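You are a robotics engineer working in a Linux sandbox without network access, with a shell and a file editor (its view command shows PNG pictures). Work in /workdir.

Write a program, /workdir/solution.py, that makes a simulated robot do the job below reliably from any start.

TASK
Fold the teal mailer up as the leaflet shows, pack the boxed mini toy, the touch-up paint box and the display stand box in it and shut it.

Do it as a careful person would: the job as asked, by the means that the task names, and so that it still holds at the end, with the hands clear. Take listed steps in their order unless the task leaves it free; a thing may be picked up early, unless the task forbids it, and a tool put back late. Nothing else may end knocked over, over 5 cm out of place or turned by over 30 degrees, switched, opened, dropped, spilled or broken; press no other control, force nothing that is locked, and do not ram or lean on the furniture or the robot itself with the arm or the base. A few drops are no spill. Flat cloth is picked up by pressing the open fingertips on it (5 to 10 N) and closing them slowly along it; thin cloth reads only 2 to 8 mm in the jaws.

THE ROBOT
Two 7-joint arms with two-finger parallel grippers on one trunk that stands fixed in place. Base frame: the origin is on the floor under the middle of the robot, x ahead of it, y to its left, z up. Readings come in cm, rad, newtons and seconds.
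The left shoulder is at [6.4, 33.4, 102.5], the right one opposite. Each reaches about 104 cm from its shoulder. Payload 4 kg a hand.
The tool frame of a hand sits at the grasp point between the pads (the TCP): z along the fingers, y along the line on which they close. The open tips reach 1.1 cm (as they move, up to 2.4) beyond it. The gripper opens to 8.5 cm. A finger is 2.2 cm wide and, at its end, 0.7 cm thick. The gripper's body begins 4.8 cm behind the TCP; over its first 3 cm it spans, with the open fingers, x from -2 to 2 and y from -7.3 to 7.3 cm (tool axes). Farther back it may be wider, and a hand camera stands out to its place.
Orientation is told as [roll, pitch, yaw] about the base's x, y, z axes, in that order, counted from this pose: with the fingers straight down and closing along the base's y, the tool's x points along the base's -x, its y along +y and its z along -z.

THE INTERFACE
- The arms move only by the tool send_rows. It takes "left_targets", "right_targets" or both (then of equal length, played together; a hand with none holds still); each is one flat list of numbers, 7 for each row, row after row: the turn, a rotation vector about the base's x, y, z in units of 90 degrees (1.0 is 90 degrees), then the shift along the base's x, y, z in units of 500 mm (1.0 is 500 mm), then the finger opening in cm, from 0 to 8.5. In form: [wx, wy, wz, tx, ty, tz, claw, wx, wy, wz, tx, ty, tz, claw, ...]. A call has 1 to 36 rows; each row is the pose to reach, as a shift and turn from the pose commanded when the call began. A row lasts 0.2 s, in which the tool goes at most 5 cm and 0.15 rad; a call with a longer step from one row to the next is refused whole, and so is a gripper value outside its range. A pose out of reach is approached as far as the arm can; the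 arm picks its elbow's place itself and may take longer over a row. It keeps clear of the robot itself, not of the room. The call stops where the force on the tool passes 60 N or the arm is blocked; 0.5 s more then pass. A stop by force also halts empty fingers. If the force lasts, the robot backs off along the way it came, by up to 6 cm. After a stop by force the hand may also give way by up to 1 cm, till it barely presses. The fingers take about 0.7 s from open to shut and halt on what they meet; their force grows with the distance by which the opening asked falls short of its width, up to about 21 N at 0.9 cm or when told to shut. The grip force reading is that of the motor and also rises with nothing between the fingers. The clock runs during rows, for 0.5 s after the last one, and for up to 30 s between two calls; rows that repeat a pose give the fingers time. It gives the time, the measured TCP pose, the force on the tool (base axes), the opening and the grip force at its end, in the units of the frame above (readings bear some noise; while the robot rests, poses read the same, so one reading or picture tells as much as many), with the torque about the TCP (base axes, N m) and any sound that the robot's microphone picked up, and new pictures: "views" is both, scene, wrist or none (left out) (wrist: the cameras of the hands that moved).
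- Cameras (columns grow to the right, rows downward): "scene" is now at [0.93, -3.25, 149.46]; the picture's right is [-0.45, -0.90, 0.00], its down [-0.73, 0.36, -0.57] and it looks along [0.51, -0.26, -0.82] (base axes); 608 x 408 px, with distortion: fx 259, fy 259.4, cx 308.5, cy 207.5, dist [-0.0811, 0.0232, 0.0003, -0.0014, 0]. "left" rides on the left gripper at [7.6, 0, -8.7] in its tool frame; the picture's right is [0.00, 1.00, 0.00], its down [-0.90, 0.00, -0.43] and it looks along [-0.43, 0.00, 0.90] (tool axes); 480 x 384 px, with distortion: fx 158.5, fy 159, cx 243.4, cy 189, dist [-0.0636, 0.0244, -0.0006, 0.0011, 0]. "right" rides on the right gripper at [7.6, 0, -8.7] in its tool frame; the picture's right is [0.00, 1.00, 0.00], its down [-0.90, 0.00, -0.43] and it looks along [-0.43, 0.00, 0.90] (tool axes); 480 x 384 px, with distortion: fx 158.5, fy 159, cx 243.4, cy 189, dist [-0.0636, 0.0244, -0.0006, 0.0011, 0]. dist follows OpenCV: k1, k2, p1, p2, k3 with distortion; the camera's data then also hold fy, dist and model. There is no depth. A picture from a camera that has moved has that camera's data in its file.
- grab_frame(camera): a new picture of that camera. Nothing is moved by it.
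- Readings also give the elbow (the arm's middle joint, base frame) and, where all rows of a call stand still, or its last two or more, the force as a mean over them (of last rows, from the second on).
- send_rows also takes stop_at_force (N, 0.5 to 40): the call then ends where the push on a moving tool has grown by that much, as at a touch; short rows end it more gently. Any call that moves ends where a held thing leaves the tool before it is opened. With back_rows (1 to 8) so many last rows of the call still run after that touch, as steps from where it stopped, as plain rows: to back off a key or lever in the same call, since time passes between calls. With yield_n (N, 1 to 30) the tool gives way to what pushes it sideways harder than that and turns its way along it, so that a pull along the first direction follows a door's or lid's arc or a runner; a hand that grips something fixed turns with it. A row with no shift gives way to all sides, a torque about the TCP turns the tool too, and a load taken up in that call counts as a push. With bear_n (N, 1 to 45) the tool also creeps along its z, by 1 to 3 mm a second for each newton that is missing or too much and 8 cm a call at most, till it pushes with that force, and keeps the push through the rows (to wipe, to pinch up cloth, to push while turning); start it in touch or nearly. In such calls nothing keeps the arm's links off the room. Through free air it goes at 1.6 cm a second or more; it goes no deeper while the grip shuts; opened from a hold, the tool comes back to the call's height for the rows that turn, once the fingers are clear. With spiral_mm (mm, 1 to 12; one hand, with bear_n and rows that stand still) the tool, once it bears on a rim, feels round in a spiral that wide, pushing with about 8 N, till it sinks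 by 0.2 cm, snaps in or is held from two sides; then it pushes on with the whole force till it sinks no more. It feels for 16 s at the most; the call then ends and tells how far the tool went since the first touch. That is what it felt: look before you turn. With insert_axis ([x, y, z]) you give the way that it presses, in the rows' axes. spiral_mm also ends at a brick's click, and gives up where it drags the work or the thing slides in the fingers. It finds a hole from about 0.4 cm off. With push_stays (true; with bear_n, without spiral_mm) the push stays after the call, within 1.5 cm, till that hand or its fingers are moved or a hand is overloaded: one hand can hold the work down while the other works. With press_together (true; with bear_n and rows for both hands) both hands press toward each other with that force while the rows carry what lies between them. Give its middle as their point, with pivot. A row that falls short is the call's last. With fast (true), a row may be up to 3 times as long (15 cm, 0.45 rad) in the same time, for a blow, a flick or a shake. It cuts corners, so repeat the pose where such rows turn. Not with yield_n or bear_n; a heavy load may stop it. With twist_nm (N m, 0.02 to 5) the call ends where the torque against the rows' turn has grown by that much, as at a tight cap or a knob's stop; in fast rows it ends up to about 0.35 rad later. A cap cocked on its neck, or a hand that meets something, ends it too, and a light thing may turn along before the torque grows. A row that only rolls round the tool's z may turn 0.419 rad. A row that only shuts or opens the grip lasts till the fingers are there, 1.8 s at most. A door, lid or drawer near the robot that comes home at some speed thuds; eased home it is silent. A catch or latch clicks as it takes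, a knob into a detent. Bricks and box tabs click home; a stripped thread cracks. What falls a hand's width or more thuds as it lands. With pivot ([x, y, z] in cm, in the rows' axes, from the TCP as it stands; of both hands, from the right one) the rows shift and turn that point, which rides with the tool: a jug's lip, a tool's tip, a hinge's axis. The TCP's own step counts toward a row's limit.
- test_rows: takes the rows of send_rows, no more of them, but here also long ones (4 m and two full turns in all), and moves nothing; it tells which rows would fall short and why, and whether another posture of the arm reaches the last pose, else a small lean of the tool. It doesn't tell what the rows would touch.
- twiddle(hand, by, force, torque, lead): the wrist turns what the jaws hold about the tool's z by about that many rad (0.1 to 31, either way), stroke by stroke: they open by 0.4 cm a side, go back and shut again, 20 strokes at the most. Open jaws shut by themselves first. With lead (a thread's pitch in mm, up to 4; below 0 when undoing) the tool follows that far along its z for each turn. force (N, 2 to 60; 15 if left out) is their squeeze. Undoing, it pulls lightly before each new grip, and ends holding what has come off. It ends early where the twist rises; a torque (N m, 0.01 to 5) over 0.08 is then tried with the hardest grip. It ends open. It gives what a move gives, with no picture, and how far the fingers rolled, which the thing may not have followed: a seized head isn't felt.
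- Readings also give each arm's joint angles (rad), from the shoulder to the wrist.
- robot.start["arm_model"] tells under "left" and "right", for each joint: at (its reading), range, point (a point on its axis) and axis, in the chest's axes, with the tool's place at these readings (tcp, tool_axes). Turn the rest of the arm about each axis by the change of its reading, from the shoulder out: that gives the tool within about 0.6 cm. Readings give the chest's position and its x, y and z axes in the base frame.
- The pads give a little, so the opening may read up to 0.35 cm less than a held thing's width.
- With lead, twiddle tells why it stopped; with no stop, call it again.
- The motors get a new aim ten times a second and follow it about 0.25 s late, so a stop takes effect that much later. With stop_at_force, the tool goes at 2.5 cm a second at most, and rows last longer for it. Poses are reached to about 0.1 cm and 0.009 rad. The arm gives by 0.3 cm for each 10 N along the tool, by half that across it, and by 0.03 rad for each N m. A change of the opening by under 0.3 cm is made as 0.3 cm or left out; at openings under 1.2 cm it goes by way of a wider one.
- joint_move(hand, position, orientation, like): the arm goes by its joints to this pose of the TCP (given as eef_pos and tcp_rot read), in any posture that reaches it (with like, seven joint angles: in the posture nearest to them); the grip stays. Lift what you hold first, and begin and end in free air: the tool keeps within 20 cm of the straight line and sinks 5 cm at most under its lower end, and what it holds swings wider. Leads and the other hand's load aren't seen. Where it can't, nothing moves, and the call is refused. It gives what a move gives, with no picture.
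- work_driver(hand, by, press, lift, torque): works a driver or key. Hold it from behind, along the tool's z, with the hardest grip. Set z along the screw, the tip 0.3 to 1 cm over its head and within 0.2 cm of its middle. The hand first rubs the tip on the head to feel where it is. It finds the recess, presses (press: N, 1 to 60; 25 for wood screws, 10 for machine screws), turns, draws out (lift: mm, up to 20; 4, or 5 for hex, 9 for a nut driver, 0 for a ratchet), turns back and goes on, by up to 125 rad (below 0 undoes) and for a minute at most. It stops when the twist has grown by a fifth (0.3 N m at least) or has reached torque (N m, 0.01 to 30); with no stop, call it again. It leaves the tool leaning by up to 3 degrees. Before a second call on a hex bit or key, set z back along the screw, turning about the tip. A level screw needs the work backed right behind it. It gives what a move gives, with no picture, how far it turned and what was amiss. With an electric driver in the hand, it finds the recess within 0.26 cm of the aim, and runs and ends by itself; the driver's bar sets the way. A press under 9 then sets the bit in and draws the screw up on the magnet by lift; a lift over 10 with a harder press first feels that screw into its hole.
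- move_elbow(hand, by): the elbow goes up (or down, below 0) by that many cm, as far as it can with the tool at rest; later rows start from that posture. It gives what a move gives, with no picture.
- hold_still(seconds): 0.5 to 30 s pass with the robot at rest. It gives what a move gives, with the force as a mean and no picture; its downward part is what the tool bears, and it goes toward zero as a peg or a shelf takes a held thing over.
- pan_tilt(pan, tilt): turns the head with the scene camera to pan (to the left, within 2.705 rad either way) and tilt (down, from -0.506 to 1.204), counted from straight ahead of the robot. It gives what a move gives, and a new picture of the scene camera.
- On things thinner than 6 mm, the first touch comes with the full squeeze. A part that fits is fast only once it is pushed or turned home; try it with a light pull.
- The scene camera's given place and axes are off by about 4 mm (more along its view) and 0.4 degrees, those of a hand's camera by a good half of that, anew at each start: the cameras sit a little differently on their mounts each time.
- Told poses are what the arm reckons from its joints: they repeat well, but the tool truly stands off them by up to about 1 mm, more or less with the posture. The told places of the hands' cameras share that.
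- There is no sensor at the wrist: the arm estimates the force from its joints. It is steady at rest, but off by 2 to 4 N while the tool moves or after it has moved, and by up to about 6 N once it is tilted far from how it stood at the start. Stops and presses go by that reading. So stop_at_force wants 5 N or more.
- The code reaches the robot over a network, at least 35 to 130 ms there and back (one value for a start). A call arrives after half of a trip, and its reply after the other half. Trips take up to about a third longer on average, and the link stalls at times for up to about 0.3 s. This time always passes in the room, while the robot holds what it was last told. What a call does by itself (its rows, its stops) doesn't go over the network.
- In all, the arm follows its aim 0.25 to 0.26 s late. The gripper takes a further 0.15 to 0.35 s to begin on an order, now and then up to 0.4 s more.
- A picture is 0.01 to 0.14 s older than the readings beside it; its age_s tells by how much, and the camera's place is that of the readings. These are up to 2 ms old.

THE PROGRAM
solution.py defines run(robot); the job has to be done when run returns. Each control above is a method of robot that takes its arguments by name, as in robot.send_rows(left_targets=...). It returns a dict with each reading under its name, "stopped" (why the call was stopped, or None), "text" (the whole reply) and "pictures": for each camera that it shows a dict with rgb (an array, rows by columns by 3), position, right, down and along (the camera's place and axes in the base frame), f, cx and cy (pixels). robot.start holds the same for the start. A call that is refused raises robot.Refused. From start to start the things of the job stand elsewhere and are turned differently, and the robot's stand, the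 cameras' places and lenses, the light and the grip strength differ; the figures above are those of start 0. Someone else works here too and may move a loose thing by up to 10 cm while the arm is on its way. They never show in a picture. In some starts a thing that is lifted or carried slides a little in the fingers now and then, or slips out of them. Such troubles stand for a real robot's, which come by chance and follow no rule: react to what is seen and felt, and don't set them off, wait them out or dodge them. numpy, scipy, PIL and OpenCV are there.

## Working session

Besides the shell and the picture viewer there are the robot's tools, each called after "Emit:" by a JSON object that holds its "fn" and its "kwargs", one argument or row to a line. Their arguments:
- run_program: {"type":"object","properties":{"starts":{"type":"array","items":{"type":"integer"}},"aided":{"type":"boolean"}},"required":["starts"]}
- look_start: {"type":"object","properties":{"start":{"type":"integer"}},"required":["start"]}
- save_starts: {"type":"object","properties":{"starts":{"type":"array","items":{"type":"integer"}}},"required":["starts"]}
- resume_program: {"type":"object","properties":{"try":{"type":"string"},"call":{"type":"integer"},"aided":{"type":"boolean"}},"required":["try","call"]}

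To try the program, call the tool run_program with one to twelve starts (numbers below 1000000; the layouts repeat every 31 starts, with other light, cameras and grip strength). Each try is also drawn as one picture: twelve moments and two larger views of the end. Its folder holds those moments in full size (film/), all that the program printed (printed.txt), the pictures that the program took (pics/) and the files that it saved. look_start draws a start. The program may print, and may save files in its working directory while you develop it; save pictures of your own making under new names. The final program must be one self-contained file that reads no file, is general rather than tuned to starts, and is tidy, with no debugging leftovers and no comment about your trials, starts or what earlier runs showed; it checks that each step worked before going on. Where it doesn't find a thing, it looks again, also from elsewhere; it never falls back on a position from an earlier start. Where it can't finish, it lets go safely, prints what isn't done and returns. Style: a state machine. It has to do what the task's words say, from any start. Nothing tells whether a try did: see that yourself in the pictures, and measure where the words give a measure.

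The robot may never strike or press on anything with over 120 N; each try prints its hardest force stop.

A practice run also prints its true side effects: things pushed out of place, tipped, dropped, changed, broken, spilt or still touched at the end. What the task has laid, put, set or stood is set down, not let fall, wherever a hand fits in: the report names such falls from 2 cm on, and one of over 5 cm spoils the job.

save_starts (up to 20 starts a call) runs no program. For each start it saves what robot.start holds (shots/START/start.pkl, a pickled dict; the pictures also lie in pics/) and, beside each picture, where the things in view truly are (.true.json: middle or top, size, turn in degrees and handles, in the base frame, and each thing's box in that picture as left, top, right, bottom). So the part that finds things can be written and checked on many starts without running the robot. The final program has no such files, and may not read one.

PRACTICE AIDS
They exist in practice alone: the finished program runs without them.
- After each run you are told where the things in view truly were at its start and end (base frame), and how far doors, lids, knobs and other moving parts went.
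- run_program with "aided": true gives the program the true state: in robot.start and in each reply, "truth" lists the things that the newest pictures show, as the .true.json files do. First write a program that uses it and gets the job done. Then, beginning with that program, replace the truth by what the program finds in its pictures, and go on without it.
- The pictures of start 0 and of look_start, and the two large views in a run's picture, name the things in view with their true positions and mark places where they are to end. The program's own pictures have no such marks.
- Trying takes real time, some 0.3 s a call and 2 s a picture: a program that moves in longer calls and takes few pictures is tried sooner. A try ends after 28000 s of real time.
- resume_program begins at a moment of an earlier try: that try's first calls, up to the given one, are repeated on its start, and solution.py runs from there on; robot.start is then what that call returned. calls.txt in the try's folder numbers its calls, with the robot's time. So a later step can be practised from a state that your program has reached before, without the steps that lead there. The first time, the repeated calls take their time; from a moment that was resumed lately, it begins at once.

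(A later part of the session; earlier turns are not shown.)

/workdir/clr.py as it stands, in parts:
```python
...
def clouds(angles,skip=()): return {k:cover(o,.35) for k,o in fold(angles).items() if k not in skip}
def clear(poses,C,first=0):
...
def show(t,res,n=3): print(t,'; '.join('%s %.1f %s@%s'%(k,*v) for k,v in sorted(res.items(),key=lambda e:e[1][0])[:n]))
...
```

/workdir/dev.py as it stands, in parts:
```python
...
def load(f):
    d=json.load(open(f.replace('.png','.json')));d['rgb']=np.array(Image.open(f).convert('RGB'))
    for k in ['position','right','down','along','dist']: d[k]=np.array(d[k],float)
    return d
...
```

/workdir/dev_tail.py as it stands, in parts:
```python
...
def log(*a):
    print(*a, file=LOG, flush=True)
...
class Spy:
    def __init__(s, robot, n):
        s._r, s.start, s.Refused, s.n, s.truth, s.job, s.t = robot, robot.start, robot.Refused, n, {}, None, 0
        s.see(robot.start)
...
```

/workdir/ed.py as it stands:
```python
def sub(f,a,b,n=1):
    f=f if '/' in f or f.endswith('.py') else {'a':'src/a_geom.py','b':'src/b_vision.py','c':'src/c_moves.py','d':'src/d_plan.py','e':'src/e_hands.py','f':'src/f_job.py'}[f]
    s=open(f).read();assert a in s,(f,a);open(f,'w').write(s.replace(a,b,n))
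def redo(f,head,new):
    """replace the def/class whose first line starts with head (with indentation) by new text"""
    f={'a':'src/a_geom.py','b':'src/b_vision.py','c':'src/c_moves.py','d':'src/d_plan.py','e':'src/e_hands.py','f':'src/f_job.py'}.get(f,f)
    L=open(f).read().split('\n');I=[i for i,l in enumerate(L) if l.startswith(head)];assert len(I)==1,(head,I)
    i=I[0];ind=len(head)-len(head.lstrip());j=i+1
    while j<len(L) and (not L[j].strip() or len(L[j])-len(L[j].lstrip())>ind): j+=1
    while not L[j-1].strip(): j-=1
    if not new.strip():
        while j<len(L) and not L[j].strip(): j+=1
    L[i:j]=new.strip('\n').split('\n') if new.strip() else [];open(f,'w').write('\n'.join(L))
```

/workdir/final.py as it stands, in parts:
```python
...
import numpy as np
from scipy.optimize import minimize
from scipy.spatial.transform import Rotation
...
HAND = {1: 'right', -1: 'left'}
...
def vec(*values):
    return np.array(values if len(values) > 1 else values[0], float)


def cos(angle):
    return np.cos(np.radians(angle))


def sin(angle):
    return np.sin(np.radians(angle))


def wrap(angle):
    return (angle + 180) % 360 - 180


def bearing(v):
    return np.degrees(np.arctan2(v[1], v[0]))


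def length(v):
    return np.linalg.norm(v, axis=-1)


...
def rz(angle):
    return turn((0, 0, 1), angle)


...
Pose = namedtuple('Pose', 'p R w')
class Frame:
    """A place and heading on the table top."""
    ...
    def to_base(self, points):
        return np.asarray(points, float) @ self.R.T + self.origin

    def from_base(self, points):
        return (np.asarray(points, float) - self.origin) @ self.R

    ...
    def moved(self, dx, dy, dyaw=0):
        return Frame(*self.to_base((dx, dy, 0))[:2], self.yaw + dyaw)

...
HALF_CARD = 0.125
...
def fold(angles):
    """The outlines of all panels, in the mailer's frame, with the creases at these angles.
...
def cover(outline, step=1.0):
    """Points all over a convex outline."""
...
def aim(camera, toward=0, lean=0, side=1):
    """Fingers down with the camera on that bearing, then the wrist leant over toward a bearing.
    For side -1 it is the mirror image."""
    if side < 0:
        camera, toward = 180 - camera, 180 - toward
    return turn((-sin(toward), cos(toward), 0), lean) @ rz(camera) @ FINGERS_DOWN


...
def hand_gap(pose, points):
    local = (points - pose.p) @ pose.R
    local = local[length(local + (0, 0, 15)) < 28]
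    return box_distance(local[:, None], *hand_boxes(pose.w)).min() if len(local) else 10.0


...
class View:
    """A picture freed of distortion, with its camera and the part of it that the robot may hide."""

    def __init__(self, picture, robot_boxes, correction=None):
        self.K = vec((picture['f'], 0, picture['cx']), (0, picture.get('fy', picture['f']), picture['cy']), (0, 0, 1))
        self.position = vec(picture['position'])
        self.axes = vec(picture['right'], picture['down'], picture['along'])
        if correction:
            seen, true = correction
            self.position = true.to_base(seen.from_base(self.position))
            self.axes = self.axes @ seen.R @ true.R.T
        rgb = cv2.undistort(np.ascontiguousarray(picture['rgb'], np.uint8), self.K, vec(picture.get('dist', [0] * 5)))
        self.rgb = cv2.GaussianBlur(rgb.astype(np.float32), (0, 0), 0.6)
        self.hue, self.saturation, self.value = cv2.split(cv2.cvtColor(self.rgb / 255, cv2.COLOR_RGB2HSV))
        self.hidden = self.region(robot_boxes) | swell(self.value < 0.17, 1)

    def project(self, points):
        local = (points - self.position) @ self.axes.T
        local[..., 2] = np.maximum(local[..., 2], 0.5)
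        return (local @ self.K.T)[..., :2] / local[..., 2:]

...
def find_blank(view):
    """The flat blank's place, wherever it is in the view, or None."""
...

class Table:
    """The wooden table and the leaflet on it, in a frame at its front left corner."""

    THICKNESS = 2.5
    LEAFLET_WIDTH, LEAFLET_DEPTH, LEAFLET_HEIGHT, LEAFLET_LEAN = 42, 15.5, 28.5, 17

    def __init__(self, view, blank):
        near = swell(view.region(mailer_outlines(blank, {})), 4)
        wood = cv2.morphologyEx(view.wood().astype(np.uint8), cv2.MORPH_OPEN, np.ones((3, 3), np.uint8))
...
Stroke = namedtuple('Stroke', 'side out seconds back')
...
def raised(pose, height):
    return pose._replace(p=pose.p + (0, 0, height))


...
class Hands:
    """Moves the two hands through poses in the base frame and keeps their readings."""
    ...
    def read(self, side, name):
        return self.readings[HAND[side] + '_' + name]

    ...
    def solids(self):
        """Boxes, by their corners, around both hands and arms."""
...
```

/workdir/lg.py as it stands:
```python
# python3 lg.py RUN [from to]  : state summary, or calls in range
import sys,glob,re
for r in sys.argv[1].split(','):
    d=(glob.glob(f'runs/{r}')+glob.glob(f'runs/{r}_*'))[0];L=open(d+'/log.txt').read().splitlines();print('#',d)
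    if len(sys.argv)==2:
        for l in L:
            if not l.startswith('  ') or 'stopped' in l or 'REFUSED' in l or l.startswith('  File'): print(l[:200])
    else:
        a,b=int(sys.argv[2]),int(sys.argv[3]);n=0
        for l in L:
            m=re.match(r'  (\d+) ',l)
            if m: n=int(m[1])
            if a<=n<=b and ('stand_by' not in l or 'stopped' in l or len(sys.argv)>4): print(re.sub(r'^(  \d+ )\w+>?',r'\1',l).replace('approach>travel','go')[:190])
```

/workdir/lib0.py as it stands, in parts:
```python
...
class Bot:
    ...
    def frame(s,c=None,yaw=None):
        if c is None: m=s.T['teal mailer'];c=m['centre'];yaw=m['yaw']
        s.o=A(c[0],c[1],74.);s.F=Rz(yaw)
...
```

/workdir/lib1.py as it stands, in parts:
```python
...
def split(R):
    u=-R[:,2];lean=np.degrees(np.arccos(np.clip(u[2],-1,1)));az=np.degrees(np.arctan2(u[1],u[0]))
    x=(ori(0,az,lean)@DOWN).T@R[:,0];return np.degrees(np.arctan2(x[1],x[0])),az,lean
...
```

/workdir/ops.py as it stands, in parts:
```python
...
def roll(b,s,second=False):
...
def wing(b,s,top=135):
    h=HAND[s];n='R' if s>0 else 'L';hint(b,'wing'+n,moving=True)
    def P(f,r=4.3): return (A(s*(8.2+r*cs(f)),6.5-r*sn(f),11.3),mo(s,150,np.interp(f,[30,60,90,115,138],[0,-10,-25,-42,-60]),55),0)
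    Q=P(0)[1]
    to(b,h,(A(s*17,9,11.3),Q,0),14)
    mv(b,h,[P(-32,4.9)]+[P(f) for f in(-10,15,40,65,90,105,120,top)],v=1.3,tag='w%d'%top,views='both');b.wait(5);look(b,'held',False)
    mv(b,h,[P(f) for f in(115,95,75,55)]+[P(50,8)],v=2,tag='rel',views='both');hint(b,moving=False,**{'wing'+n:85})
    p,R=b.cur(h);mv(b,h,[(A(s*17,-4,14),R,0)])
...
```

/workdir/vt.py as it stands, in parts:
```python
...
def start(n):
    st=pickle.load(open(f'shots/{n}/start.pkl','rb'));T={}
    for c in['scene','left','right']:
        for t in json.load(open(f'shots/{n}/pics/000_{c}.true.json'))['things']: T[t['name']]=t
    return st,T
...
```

```bash
cd /workdir && python3 - <<'E'
from ed import *
redo('c','def ear_stroke(','''
def ear_stroke(s, wall, wall_angle=85):
    """Sweeps an ear round its crease. At the back the hand lies low, to pass under the lid's wing."""
    end, hinge = 1 if wall == 'back' else -1, 6.2 + 1.8 * cos(wall_angle)

    def at(angle, radius=4.2):
        toward, lean = np.interp(angle, (0, 45), (-8, -22)), np.interp(angle, (20, 95), (58, 50))
        R = aim(toward + 172, toward, lean, s) if wall == 'back' else aim(180, 0, 5, s)
        return Pose(vec((9 + radius * cos(angle)) * s, (hinge - radius * sin(angle)) * end, 2.8), R, 0)
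    out = [at(-38, 9), at(-58, 6.2), at(-30, 4.6), at(0, 4.4)] if wall == 'back' else [at(-46, 6.4), at(-27, 5.3), at(0, 4.7)]
    out += [at(20, 4.4)] + [at(a) for a in (45, 70, 95, 115, 135)]
    return Stroke(s, out, 5, [at(a) for a in (115, 95, 70, 45)] + [at(30, 7)])
''')
E
cat > tmp/c1.py <<'E'
exec(open('clr.py').read().split("if __name__")[0])
for bw,lid,fw in((80,0,66),(93,0,80),(93,6,80),(88,-6,72)):
    A={'front':fw,'back':bw,'lid':lid};st=ear_stroke(1,'back',bw)
    show(f'back ear {bw} {lid} {fw}',clear(st.out+st.back,clouds(A,[('back ear',1)])))
for e in (0,-20,-38):
    A={'front':75,'back':90,('back ear',1):e};st=ear_stroke(1,'back',90)
    show(f'entry {e}',clear(st.out[:2],clouds(A)),2)
for fw in(60,70,85):
    A={'front':fw,'back':90,('back ear',1):85};st=ear_stroke(1,'front',fw)
    show(f'front ear {fw}',clear(st.out+st.back,clouds(A,[('front ear',1)])))
    show(f'  entry',clear([raised(st.out[0],6),st.out[0]],clouds(A)),1)
E
python3 tmp/c1.py
```

```text
back ear 80 0 66 ('wing', 1) 0.6 lnk2@[6.  3.5 2.8]; back 1.1 lnk@[6.  3.5 2.8]; lid 1.5 lnk@[6.  3.5 2.8]
back ear 93 0 80 ('wing', 1) -0.3 cam@[6.  3.1 2.8]; back 0.3 lnk@[6.  3.1 2.8]; lid 0.4 cam@[6.  3.1 2.8]
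back ear 93 6 80 ('wing', 1) -1.1 cam@[6.  3.1 2.8]; lid -0.0 cam@[6.  3.1 2.8]; back 0.3 lnk@[6.  3.1 2.8]
back ear 88 -6 72 ('wing', 1) 0.3 lnk2@[6.  3.3 2.8]; back 0.5 lnk@[6.  3.3 2.8]; lid 1.1 lnk@[6.  3.3 2.8]
entry 0 ('back ear', 1) 1.5 lnk@[12.3 11.5  2.8]; ('wing', 1) 2.8 lnk2@[12.3 11.5  2.8]
entry -20 ('back ear', 1) 0.7 lnk@[12.3 11.5  2.8]; ('wing', 1) 2.8 lnk2@[12.3 11.5  2.8]
entry -38 ('back ear', 1) 0.1 fin@[12.3 11.5  2.8]; ('wing', 1) 2.8 lnk2@[12.3 11.5  2.8]
front ear 60 ('back ear', 1) 1.7 lnk@[ 8.6 -2.9  2.8]; front 2.0 lnk@[ 6.  -4.1  2.8]; ('outer', 1) 2.5 tip@[13.3 -3.9  2.8]
  entry ('front ear', 1) 1.1 fin@[ 13.4 -11.7   4.6]
front ear 70 front 1.2 lnk@[ 6.  -3.8  2.8]; ('back ear', 1) 1.5 lnk@[ 8.6 -2.6  2.8]; ('wing', 1) 2.4 knuck@[ 8.6 -2.6  2.8]
  entry ('front ear', 1) 1.0 lnk@[ 13.4 -11.4   2.8]
front ear 85 front 0.1 lnk@[ 6.  -3.4  2.8]; ('back ear', 1) 1.2 fin@[ 8.6 -2.2  2.8]; ('wing', 1) 1.9 knuck@[ 8.6 -2.2  2.8]
  entry ('front ear', 1) 1.1 lnk@[ 13.4 -11.    2.8]
```

```bash
cd /workdir && cat > tmp/c2.py <<'E'
exec(open('clr.py').read().split("if __name__")[0])
Cs=[np.vstack([cover(o,.5) for k,o in fold({'front':fw,'back':bw,'lid':lid}).items() if k!=('back ear',1)]) for bw,lid,fw in((93,4,80),(82,0,80))]
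P=np.vstack(Cs);P=P[(P[:,0]>-2)]
for a,r in((0,4.4),(45,4.2),(95,4.2),(135,4.2),(135,4.7)):
    res=[]
    for toward,lean,d in product(range(-70,1,10),(30,38,46,54,60),(-40,-20,0,20)):
        p=Pose(vec(9+r*cos(a),6.25-r*sin(a),2.8),aim(toward+180+d,toward,lean),0)
        res.append((round(hand_gap(p,P)-.125,1),toward,lean,d))
    print(a,r,sorted(res)[::-1][:7])
E
python3 tmp/c2.py | sed 's/np.float64//g'
```

```text
0 4.4 [((1.7), 0, 54, 0), ((1.7), -10, 54, 0), ((1.7), -20, 54, 0), ((1.7), -30, 54, 0), ((1.6), 0, 60, 0), ((1.6), 0, 54, -20), ((1.6), 0, 46, -40)]
45 4.2 [((1.7), -20, 46, 20), ((1.6), 0, 60, 0), ((1.6), -10, 60, 0), ((1.6), -10, 46, 20), ((1.6), -20, 60, 0), ((1.6), -20, 54, 20), ((1.6), -20, 54, 0)]
95 4.2 [((0.9), -10, 60, 0), ((0.7), -20, 54, 0), ((0.6), -10, 54, 0), ((0.6), -60, 46, -20), ((0.5), -20, 60, 20), ((0.5), -20, 60, -20), ((0.5), -20, 54, 20)]
135 4.2 [((0.3), -60, 38, 20), ((0.2), -30, 54, 0), ((0.2), -70, 38, 20), ((0.0), -20, 60, 0), ((0.0), -30, 60, 0), ((-0.1), -40, 54, 0), ((-0.1), -40, 46, 0)]
135 4.7 [((0.5), -60, 38, 20), ((0.5), -70, 38, 20), ((0.2), -20, 60, 0), ((0.2), -40, 46, 0), ((0.1), -30, 54, 0), ((-0.1), -40, 46, 20), ((-0.1), -50, 38, 20)]
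```

```bash
cd /workdir && sed -i 's/,2.8),aim/,4.2),aim/; s/range(-70,1,10),(30,38,46,54,60)/range(-90,1,10),(34,38,42,46,50,54,60)/' tmp/c2.py && python3 tmp/c2.py | sed 's/np.float64//g; s/[()]//g'
```

```text
0 4.4 [3.1, 0, 54, 0, 3.0, 0, 60, 0, 3.0, -10, 60, 0, 3.0, -20, 60, 0, 3.0, -30, 60, 0, 2.9, 0, 60, 20, 2.9, 0, 60, -20]
45 4.2 [2.9, -10, 60, -20, 2.9, -20, 60, 0, 2.9, -20, 60, -20, 2.9, -20, 54, -40, 2.9, -30, 60, -20, 2.9, -30, 54, -40, 2.9, -40, 54, -20]
95 4.2 [1.9, -80, 42, 0, 1.8, -70, 42, 0, 1.8, -70, 42, -20, 1.8, -90, 42, 0, 1.5, -40, 46, 0, 1.5, -60, 46, -20, 1.5, -60, 46, -40]
135 4.2 [0.9, -70, 42, 20, 0.9, -80, 42, -40, 0.9, -90, 46, 0, 0.8, -70, 46, -40, 0.8, -90, 42, -40, 0.8, -90, 38, -40, 0.7, -60, 42, 20]
135 4.7 [1.1, -90, 46, 0, 1.0, -70, 42, 20, 1.0, -80, 42, 20, 1.0, -90, 42, 0, 1.0, -90, 38, -40, 0.9, -80, 46, -20, 0.8, -60, 42, 20]
```

```bash
cd /workdir && python3 - <<'E'
from ed import *
redo('c','def ear_stroke(','''
def ear_stroke(s, wall, wall_angle=85):
    """Sweeps an ear round its crease. At the back the hand leans far, to keep clear of the lid and its wing."""
    hinge = 6.2 + 1.8 * cos(wall_angle)

    def at(angle, radius=4.2):
        x, y = (9 + radius * cos(angle)) * s, hinge - radius * sin(angle)
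        if wall == 'front':
            return Pose(vec(x, -y, 2.8), aim(180, 0, 5, s), 0)
        toward, lean, z = (np.interp(angle, (0, 45, 95), steps) for steps in ((-10, -35, -68), (55, 50, 43), (3.2, 3.6, 3.9)))
        return Pose(vec(x, y, z), aim(toward + 180, toward, lean, s), 0)
    out = [at(-38, 9), at(-60, 6.6), at(-30, 4.6), at(0, 4.4)] if wall == 'back' else [at(-46, 6.4), at(-27, 5.3), at(0, 4.7)]
    out += [at(20, 4.4)] + [at(a) for a in (45, 70, 95, 115, 133)]
    return Stroke(s, out, 5, [at(a) for a in (115, 95, 70, 45)] + [at(30, 7)])
''')
E
python3 tmp/c1.py | head -7; sed -n '/^== back crease/,/^== back wall/p' runs/037_start21/log.txt | grep -v stand_by | cut -c1-130 | grep -E "stroke|pin [lr]"
```

```text
back ear 80 0 66 ('front ear', 1) 1.1 block@[9.3 2.4 3.8]; front 1.2 block@[7.2 2.7 3.9]; ('wing', 1) 1.6 cam@[12.4 11.7  3.2]
back ear 93 0 80 ('front ear', 1) 0.9 block@[6.5 2.8 3.9]; front 0.9 block@[6.1 3.  3.9]; lid 1.1 cam@[6.1 3.  3.9]
back ear 93 6 80 lid -0.1 cam@[6.1 3.  3.9]; ('wing', 1) 0.2 cam@[6.1 3.  3.9]; flap 0.3 cam@[6.1 3.  3.9]
back ear 88 -6 72 front 0.9 block@[6.5 2.9 3.9]; ('front ear', 1) 1.1 block@[7.7 2.3 3.9]; ('wing', 1) 1.6 cam@[12.6 10.5  3.2]
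entry 0 ('back ear', 1) 1.9 lnk@[12.3 11.9  3.2]; ('wing', 1) 2.7 lnk2@[12.3 11.9  3.2]
entry -20 ('back ear', 1) 0.8 lnk@[12.3 11.9  3.2]; ('wing', 1) 2.7 lnk2@[12.3 11.9  3.2]
entry -38 ('back ear', 1) 0.6 fin@[12.3 11.9  3.2]; ('wing', 1) 2.7 lnk2@[12.3 11.9  3.2]
  52 front_wall>pin r4 p[4.2 3.4 0.9] F[2 -5 28] w0.00
  53 front_wall>stroke>approach>travel l25 p[-5.0 -15.0 -3.3] F[0 -0 3] w0.00
  54 front_wall>stroke l24 p[-6.8 -3.1 2.9] F[-0 -4 6] w0.00
  55 front_wall>stroke>wait r0 p[4.0 3.9 0.9] F[-2 4 24] w0.00 l0 p[-6.8 -3.1 2.9] F[0 -4 5] w0.00
  56 front_wall>stroke l7 p[-7.0 -11.7 7.4] F[-0 -0 0] w0.00
  86 back_wall>pin r4 p[19.6 0.8 0.7] F[-0 -8 30] w0.00
  87 back_wall>stroke>approach>travel l26 p[-12.6 22.9 5.5] F[0 2 0] w0.00
  88 back_wall>stroke l27 p[-2.9 2.3 3.5] F[-5 4 15] w0.00
  89 back_wall>stroke>wait r0 p[19.6 0.9 0.7] F[1 -6 29] w0.00 l0 p[-2.9 2.1 3.3] F[-4 2 11] w0.00
  90 back_wall>stroke l20 p[-12.7 13.2 16.3] F[-0 -1 0] w0.00
```

```bash
cd /workdir && for r in 037_start0 037_start2 036_start21; do python3 lg.py $r | grep -E "^(==|#)" | cut -c1-150 | head -13; done; ls runs/037_start0/pics | head -12 | tr '\n' ' '
```

```text
# runs/037_start0
== survey 0-10 t27 M(60.1 -26.4 -30) err[-0.2 0.6] -0.6 fit0.96 mini[-0.2 0.7]0 paint[0.5 0.3]-1 stand[0.3 0.4]-19
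== clear the way 10-29 t67 M(60.6 -26.2 -30) err[0.1 1.0] -0.9 fit0.94 mini[-0.1 0.7]1 paint[0.5 0.4]1 stand[0.2 0.4]-19
== clear the way 29-48 t117 M(60.2 -26.4 -29) err[-0.1 0.6] -0.4 fit0.98 mini[0.0 0.7]-0 paint[0.3 0.7]-2 stand[0.3 0.4]-19
== clear the way 48-54 t140 M(60.2 -26.4 -29) err[-0.1 0.6] -0.4 fit0.98 mini[0.0 0.7]-0 paint[0.3 0.7]-2 stand[0.4 0.1]-19
== clear the way 63-69 t183 M(60.1 -26.3 -30) err[-0.3 0.6] -0.5 fit0.97 mini[0.0 0.7]-0 paint[0.3 0.7]-2 stand[0.1 -0.1]-18
== clear the way 78-84 t227 M(60.1 -26.4 -29) err[-0.2 0.6] -0.4 fit0.97 mini[0.0 0.7]-0 paint[0.3 0.7]-2 stand[-0.1 -0.2]-18
== clear the way 93-99 t270 M(60.2 -26.4 -30) err[-0.1 0.6] -0.5 fit0.97 mini[0.0 0.7]-0 paint[0.3 0.7]-2 stand[-0.1 -0.2]-18
== clear the way 108-114 t313 M(60.1 -26.4 -30) err[-0.2 0.5] -0.6 fit0.97 mini[0.0 0.7]-0 paint[0.3 0.7]-2 stand[-0.2 -0.2]-17
== clear the way 123-142 t384 M(60.1 -26.4 -30) err[-0.2 0.6] -0.5 fit0.98 mini[0.1 0.6]0 paint[0.2 0.7]-4 stand[0.5 0.5]10
== overhang 142-159 t429 M(57.1 -30.4 -26) err[0.0 1.0] -0.7 fit0.95
== overhang 159-174 t461 M(56.1 -31.6 -25) err[0.1 0.9] -0.8 fit0.96
== back crease 174-194 t515 M(55.7 -32.0 -24) err[-0.2 0.5] 0.0 fit0.98 back=31/30
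# runs/037_start2
== survey 0-9 t19 M(58.4 -6.7 -53) err[0.1 0.0] 0.4 fit0.96 mini[0.1 -0.3]-0 paint[0.0 -0.1]-1 stand[0.2 -0.4]-11
== clear the way 9-18 t54 M(58.4 -6.7 -53) err[0.1 0.0] 0.4 fit0.96 mini[0.1 -0.3]-0 paint[0.0 -0.1]-1
== clear the way 29-34 t83 M(58.3 -6.5 -52) err[-0.2 0.1] 0.7 fit0.96 mini[0.0 -0.3]-2 paint[0.0 -0.1]-1 stand[0.4 -0.2]-2
== overhang 34-49 t116 M(57.0 -14.2 -48) err[-0.3 0.1] -0.2 fit0.96
== back crease 49-69 t169 M(56.8 -14.5 -48) err[-0.0 -0.0] 0.0 fit0.97 back=30/29
== front wall 69-86 t209 M(58.2 -14.1 -38) err[0.0 -0.0] -0.0 fit0.97 front=68/66 back=29/29
== work place 86-103 t244 M(56.4 -6.9 -78) err[-0.2 0.0] 0.1 fit0.94 front=66/66 back=28/27
== back wall 103-121 t298 M(56.0 -7.0 -77) err[-0.2 0.1] -0.4 fit0.94 front=66/65 back=85/83
== ears 121-142 t359 M(55.8 -7.2 -77) err[-0.0 -0.0] -0.4 fit0.96 front=63/62 back=77/75 feR=90/84 beR=95/85
== ears 142-163 t422 M(55.7 -7.1 -77) err[-0.1 0.0] 0.5 fit0.93 front=63/62 back=77/77 beR=95/84 feL=87/84 beL=86/84
== side walls 163-194 t512 M(55.7 -7.1 -77) err[-0.0 -0.1] -0.5 fit0.93 front=63/89 back=77/82 beR=95/84 oL=90/90 tL=90/66 iL=90/114
== side walls 213-215 t572 M(28.9 44.6 28) err[7.1 -4.4] 112.7 tilt5 fit0.48 front=63/82 back=77/83 lid=0/-26 oR=0/89 oL=90/90 tL=90/57 iL=90/119
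# runs/036_start21
== survey 0-7 t12 M(55.2 1.6 -72) err[-0.1 -0.3] -0.2 fit0.96 mini[-0.5 0.2]2 paint[-0.4 0.1]4 stand[-0.4 0.0]3
== clear the way 7-21 t43 M(55.2 1.6 -72) err[-0.0 -0.3] -0.2 fit0.97 mini[-0.6 0.0]1 paint[-0.4 0.1]5 stand[-0.4 0.1]6
== overhang 21-32 t60 M(50.1 1.4 -69) err[-0.2 -0.3] 0.2 fit0.97
== back crease 32-49 t109 M(49.8 0.9 -68) err[-0.1 -0.4] 0.1 fit0.97 back=29/28
== front wall 49-63 t150 M(50.3 1.6 -74) err[-0.1 -0.4] 0.1 fit0.96 front=77/73 back=29/29
== work place 63-82 t182 M(58.4 2.4 -76) err[-0.0 3.9] -0.3 tilt27 fit0.72 front=77/69 back=29
== back wall 94-96 t212 M(58.4 2.4 -76) err[0.0 3.9] -0.2 tilt27 fit0.72 front=77/69 back=29
== back wall 108-110 t236 M(58.4 2.4 -76) err[0.0 3.9] -0.2 tilt27 fit0.72 front=77/69 back=29
== back wall 122-124 t262 M(58.4 2.4 -76) err[0.0 3.9] -0.2 tilt27 fit0.72 front=77/69 back=29
== back wall 136-138 t288 M(58.4 2.4 -76) err[0.0 3.9] -0.2 tilt27 fit0.72 front=77/69 back=29
== back wall 150-152 t313 M(58.4 2.4 -76) err[0.0 3.9] -0.2 tilt27 fit0.72 front=77/69 back=29
000_left.json 000_left.png 000_right.json 000_right.png 000_scene.json 000_scene.png 001_scene.json 001_scene.png 011_scene.json 011_scene.png 012_right.json 012_right.png 
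```

```bash
cd /workdir && python3 - <<'E'
from ed import *
sub('a','from scipy.optimize import minimize','from scipy.optimize import least_squares, minimize')
sub('b','''    def __init__(self, picture, robot_boxes, correction=None):
        self.K''','''    def __init__(self, picture, robot_boxes, camera='scene', mount=np.zeros(6)):
        self.K''')
sub('b','''        self.position = vec(picture['position'])
        self.axes = vec(picture['right'], picture['down'], picture['along'])
        if correction:
            seen, true = correction
            self.position = true.to_base(seen.from_base(self.position))
            self.axes = self.axes @ seen.R @ true.R.T
''','''        self.camera, self.told = camera, (vec(picture['position']), vec(picture['right'], picture['down'], picture['along']))
        self.remount(mount)
''')
sub('b','''    def project(self, points):''','''    def remount(self, mount):
        """Puts the camera off its told place by a shift and a turn, both in its own axes."""
        position, axes = self.told
        self.position, self.axes = position + mount[:3] @ axes, Rotation.from_rotvec(np.radians(mount[3:])).as_matrix() @ axes

    def project(self, points):''')
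sub('b','''class Table:''','''def blank_rim():
    """Points along the outer edge of the flat blank, and the outward direction at each."""
    outlines, rim = [outline[:, :2].astype(np.float32) for outline in fold({}).values()], []
    for outline in outlines:
        for a, b in zip(outline, np.roll(outline, -1, axis=0)):
            outward = vec(b[1] - a[1], a[0] - b[0]) / length(b - a)
            outward *= np.sign(outward @ (a - outline.mean(axis=0)))
            rim += [((*point, 0), (*outward, 0)) for point in np.linspace(a, b, int(length(b - a) / 0.7) + 2)[1:-1]
                    if max(cv2.pointPolygonTest(o, (point + outward).tolist(), True) for o in outlines) < -0.8]
    return vec(rim).transpose(1, 0, 2)


def trace_rim(view, frame, points, outward):
    """The rim's points that a view shows, the pixels where it shows them and the outward direction there."""
    facing = ((frame.from_base(view.position) - points) * outward).sum(axis=1) > 0
    points = points + np.outer(~facing, (0, 0, 2 * HALF_CARD))
    pixels, beyond, along = (view.project(frame.to_base(points + 0.2 * way)) for way in (0, outward, outward @ rz(90)))
    across = (along - pixels)[:, ::-1] * (1, -1) / length(along - pixels)[:, None]
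    across *= np.sign((across * (beyond - pixels)).sum(axis=1))[:, None]
    line = (pixels[:, None] + np.linspace(-4, 4, 17)[:, None] * across[:, None]).astype(np.float32)
    shade, teal, hidden = (cv2.remap(layer.astype(np.float32), line, None, cv2.INTER_LINEAR, borderValue=1) for layer in (
        view.rgb[..., 1] - view.rgb[..., 0], view.teal(), view.hidden | (view.value == 0)))
    good = (teal[:, :2].min(axis=1) == 1) & (teal[:, -2:].max(axis=1) == 0) & (hidden.max(axis=1) == 0)
    inner, outer = shade[good, :2].mean(axis=1, keepdims=True), shade[good, -2:].mean(axis=1, keepdims=True)
    offset = np.clip((shade[good] - outer) / (inner - outer), 0, 1).sum(axis=1, keepdims=True) / 2 - 4.25
    return points[good], pixels[good] + offset * across[good], across[good]


def tune_cameras(views, frame):
    """How each camera really sits on its mount, and where the flat blank is, from all views of it together."""
    cameras, rim = ('scene', *HAND.values()), blank_rim()
    doubt = np.outer((1, 0.6, 0.6), (0.4, 0.4, 0.7, 0.4, 0.4, 0.4))

    def settle(values):
        mounts = dict(zip(cameras, values[4:].reshape(3, 6) * doubt))
        for view in views:
            view.remount(mounts[view.camera])
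        return mounts, frame.moved(*values[:3])

    def errors(values):
        place = settle(values)[1]
        return np.concatenate([values[3:]] + [
            np.tanh(((view.project(place.to_base(points)) - pixels) * across).sum(axis=1) + 0.3 * values[3])
            for view, (points, pixels, across) in zip(views, traces)])
    found = np.zeros(22)
    for _ in range(4):
        traces = [trace_rim(view, settle(found)[1], *rim) for view in views]
        found = least_squares(errors, found, max_nfev=8).x
    return settle(found)


class Table:''')
E
cat > tmp/cal.py <<'E'
import glob,pickle,json,time,numpy as np
for f in sorted(glob.glob('src/[a-e]_*.py')): exec(compile(open(f).read(),f,'exec'))
def true_frame(path):
    d=json.load(open(path));d=d if isinstance(d,list) else d.get('things',d);T={t['name']:t for t in d};m=T['teal mailer']
    a,b=(vec(T[f'teal mailer {s} inner wall']['centre']) if f'teal mailer {s} inner wall' in T else None for s in('right','left'))
    if a is None or b is None: return Frame(*m['centre'][:2],m['yaw'])
    return Frame(*((a+b+m['centre'])/3)[:2],bearing(a-b))
if __name__=='__main__':
  E=[]
  for n in range(31):
    st=pickle.load(open(f'shots/{n}/start.pkl','rb'));h=Hands(type('R',(),{'start':st}));T=true_frame(f'shots/{n}/pics/000_scene.true.json')
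    V=[View(st['pictures'][c],h.solids(),c) for c in('scene','right','left')]
    f0=find_blank(V[0]);t=time.process_time();m,f=tune_cameras(V,f0);t=time.process_time()-t
    cnt=[len(trace_rim(v,f,*blank_rim())[0]) for v in V]
    e=lambda g:(*T.from_base(g.origin)[:2],wrap(g.yaw-T.yaw));E.append(e(f0)+e(f))
    if length(vec(e(f))[:2])>.35: print(n,np.round(e(f0),2),np.round(e(f),2),cnt,'%.1fs'%t)
  E=vec(E);print('mean',E.mean(0).round(2),'rms',np.sqrt((E**2).mean(0)).round(2))
E
OMP_NUM_THREADS=1 python3 tmp/cal.py
```

```text
8 [ 0.07 -0.05 -0.23] [ 0.17 -0.43 -0.29] [192, 150, 158] 0.2s
mean [ 0.11  0.33  0.14  0.08 -0.12  0.01] rms [0.39 0.54 0.39 0.13 0.17 0.28]
```

```bash
cd /workdir && cat > tmp/cal2.py <<'E'
exec(open('tmp/cal.py').read().split("if __name__")[0])
from collections import defaultdict
R=defaultdict(list);rim=blank_rim()
for n in range(31):
    st=pickle.load(open(f'shots/{n}/start.pkl','rb'));h=Hands(type('R',(),{'start':st}));T=true_frame(f'shots/{n}/pics/000_scene.true.json')
    V=[View(st['pictures'][c],h.solids(),c) for c in('scene','right','left')]
    m,f=tune_cameras(V,find_blank(V[0]))
    for v in V[1:]:
        P,px,ac=trace_rim(v,f,*rim)
        for p,q,a in zip(P,px,ac):
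            o=rim[1][np.argmin(length(rim[0][:,:2]-p[:2]))]
            d=(v.project(f.to_base(p+.1*o))-v.project(f.to_base(p)))@a/.1
            r=(q-v.project(f.to_base(p)))@a/d
            R[(round(abs(o[0]),1),round(o[1],1),int(abs(p[0])//5*5) if abs(o[0])>.5 else -1,int(p[1]//6*6))].append(r)
for k in sorted(R,key=lambda k:k[3]):
    if len(R[k])>80: print(tuple(map(float,k)),'%.2f'%np.median(R[k]),end=' | ')
E
OMP_NUM_THREADS=1 python3 tmp/cal2.py
```

```text
(0.0, -1.0, -1.0, -18.0) -0.02 | (1.0, -0.0, 10.0, -12.0) -0.04 | (0.5, -0.9, -1.0, -12.0) -0.10 | (0.0, -1.0, -1.0, -6.0) -0.03 | (1.0, 0.0, 20.0, -6.0) -0.07 | (1.0, 0.0, 20.0, 0.0) -0.10 | (0.0, 1.0, -1.0, 0.0) -0.07 | (1.0, -0.0, 10.0, 6.0) -0.03 | (0.5, 0.9, -1.0, 6.0) -0.18 | (0.8, -0.6, 10.0, 12.0) -0.17 | (0.9, -0.4, 10.0, 12.0) -0.09 | (1.0, -0.0, 10.0, 18.0) -0.06 | (0.3, 0.9, -1.0, 18.0) 0.06 | (1.0, 0.0, 5.0, 24.0) -0.05 | (0.0, 1.0, -1.0, 24.0) -0.06 | 
```

```bash
cd /workdir && grep -h -o "stopped.*\|the held.*\|the arm was.*" runs/037_*/log.txt | cut -c1-140 | sort | uniq -c | sort -rn | head -5; python3 - <<'E'
import pickle,numpy as np,re
for r in('21','2','0'):
    J=pickle.load(open(f'runs/037_start{r}/joints.pkl','rb'));L={int(m[1]):m[2] for m in re.finditer(r'^  (\d+) (\S+)',open(f'runs/037_start{r}/log.txt').read(),re.M)}
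    last={};k=0
    for n,h,q in J:
        if h in last and (np.sign(q[5])!=np.sign(last[h][5]) or np.sign(q[1])!=np.sign(last[h][1])) and k<7:
            k+=1;print(r,n,h[0],L[n][-34:],last[h].round(1),q.round(1))
        last[h]=q
E
```

```text
      4 stopped in row 2 (left hand): the arm was blocked (arm near the robot's body); the commanded pose is now the measured one
      1 stopped in row 9 (left hand): the arm was blocked; the commanded pose is now the measured one')
      1 stopped in row 9 (left hand): the arm was blocked; the commanded pose is now the measured one
      1 stopped in row 4 (left hand): the arm was blocked; the commanded pose is now the measured one
      1 stopped in row 36 (right hand): the held thing left the tool; the commanded pose is now the measured one')
21 39 l back_crease>look>settle [-0.4  1.  -0.9  2.   1.2  0.1  0. ] [-0.3  0.9 -0.6  2.   1.2 -0.2 -0. ]
21 40 l back_crease>look>settle>lift [-0.3  0.9 -0.6  2.   1.2 -0.2 -0. ] [-0.5  1.  -1.   2.   1.2  0.1 -0.1]
21 100 l ears>pin>approach>travel [-1.   1.3 -1.7  1.9  0.9  1.   0.6] [ 0.3  0.4  0.1  2.3  1.  -0.2 -1.1]
21 340 r recover>let_go>grip [-0.2  0.6 -0.9  2.3  0.8  0.   0.1] [-0.2  0.6 -0.8  2.3  0.8 -0.   0.1]
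21 341 r recover>let_go [-0.2  0.6 -0.8  2.3  0.8 -0.   0.1] [-0.4  0.6 -1.2  2.2  0.7  0.3  0.1]
21 367 r ls>hold_front_wall>approach>travel [-1.2  0.5 -1.6  1.8  0.5  1.4  0.3] [ 0.2  0.4 -0.5  2.3  0.7 -0.2 -0.2]
21 370 r recover>let_go [ 0.3  0.5 -0.4  2.3  0.7 -0.2 -0.1] [-0.2  0.4 -1.1  2.2  0.7  0.2 -0.2]
2 18 r clear_the_way>park>carry>travel [ 0.5  1.2  0.2  0.8  0.7  0.5 -1.2] [ 1.4  0.9  0.6  2.5  0.3 -1.1 -0.6]
2 39 l overhang>pin>approach>travel [ 0.1  0.7 -0.5  1.8  0.2  0.1  0.3] [ 0.2  0.9 -0.4  1.8  0.2 -0.1  0.4]
2 42 l overhang>lift [ 0.5  0.9 -0.2  1.7  0.1 -0.1  0.3] [ 0.5  0.8 -0.2  1.7  0.1  0.   0.3]
2 54 l back_crease>pin>approach>travel [ 0.3  0.7 -0.3  1.7  0.   0.2 -1.2] [ 0.3  0.9 -0.3  1.7  0.1 -0.  -1.2]
2 60 l back_crease>lift [ 0.3  0.9 -0.3  1.7  0.  -0.1 -1.2] [ 0.3  0.8 -0.3  1.7  0.   0.1 -1.2]
2 61 l crease>look>settle>approach>travel [ 0.3  0.8 -0.3  1.7  0.   0.1 -1.2] [ 0.6  0.8  0.   1.9  0.7 -0.2 -0.5]
2 66 l back_crease>look>stand_by>travel [ 0.6  0.8  0.   1.9  0.7 -0.2 -0.5] [-0.5  1.3 -1.5  1.4  0.8  1.1  0.9]
0 38 r clear_the_way>park>carry>travel [ 0.5  1.4  1.2  0.7 -0.7  1.  -1. ] [ 0.5  0.9 -0.2  1.7 -0.7 -0.1  0.8]
0 43 r clear_the_way>look>stand_by>travel [ 0.5  0.9 -0.1  1.6 -0.7 -0.1  0.8] [-1.4  0.8 -1.1  1.8 -0.   0.8  1.5]
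0 220 l work_place>carry_mailer [ 1.   1.4 -0.7  0.5  1.3  1.2 -1.4] [ 0.4  0.8 -0.4  1.9  1.7 -0.1 -1. ]
0 221 l ce>carry_mailer>release_front_wall [ 0.4  0.8 -0.4  1.9  1.7 -0.1 -1. ] [ 0.2  0.8 -0.9  1.9  1.2  0.3 -0.5]
0 251 l ears>pin>approach>travel [ 0.7  0.5  0.   2.1  1.2  0.1 -1.8] [ 1.2  0.8  0.7  2.2  0.9 -0.4 -1.6]
```

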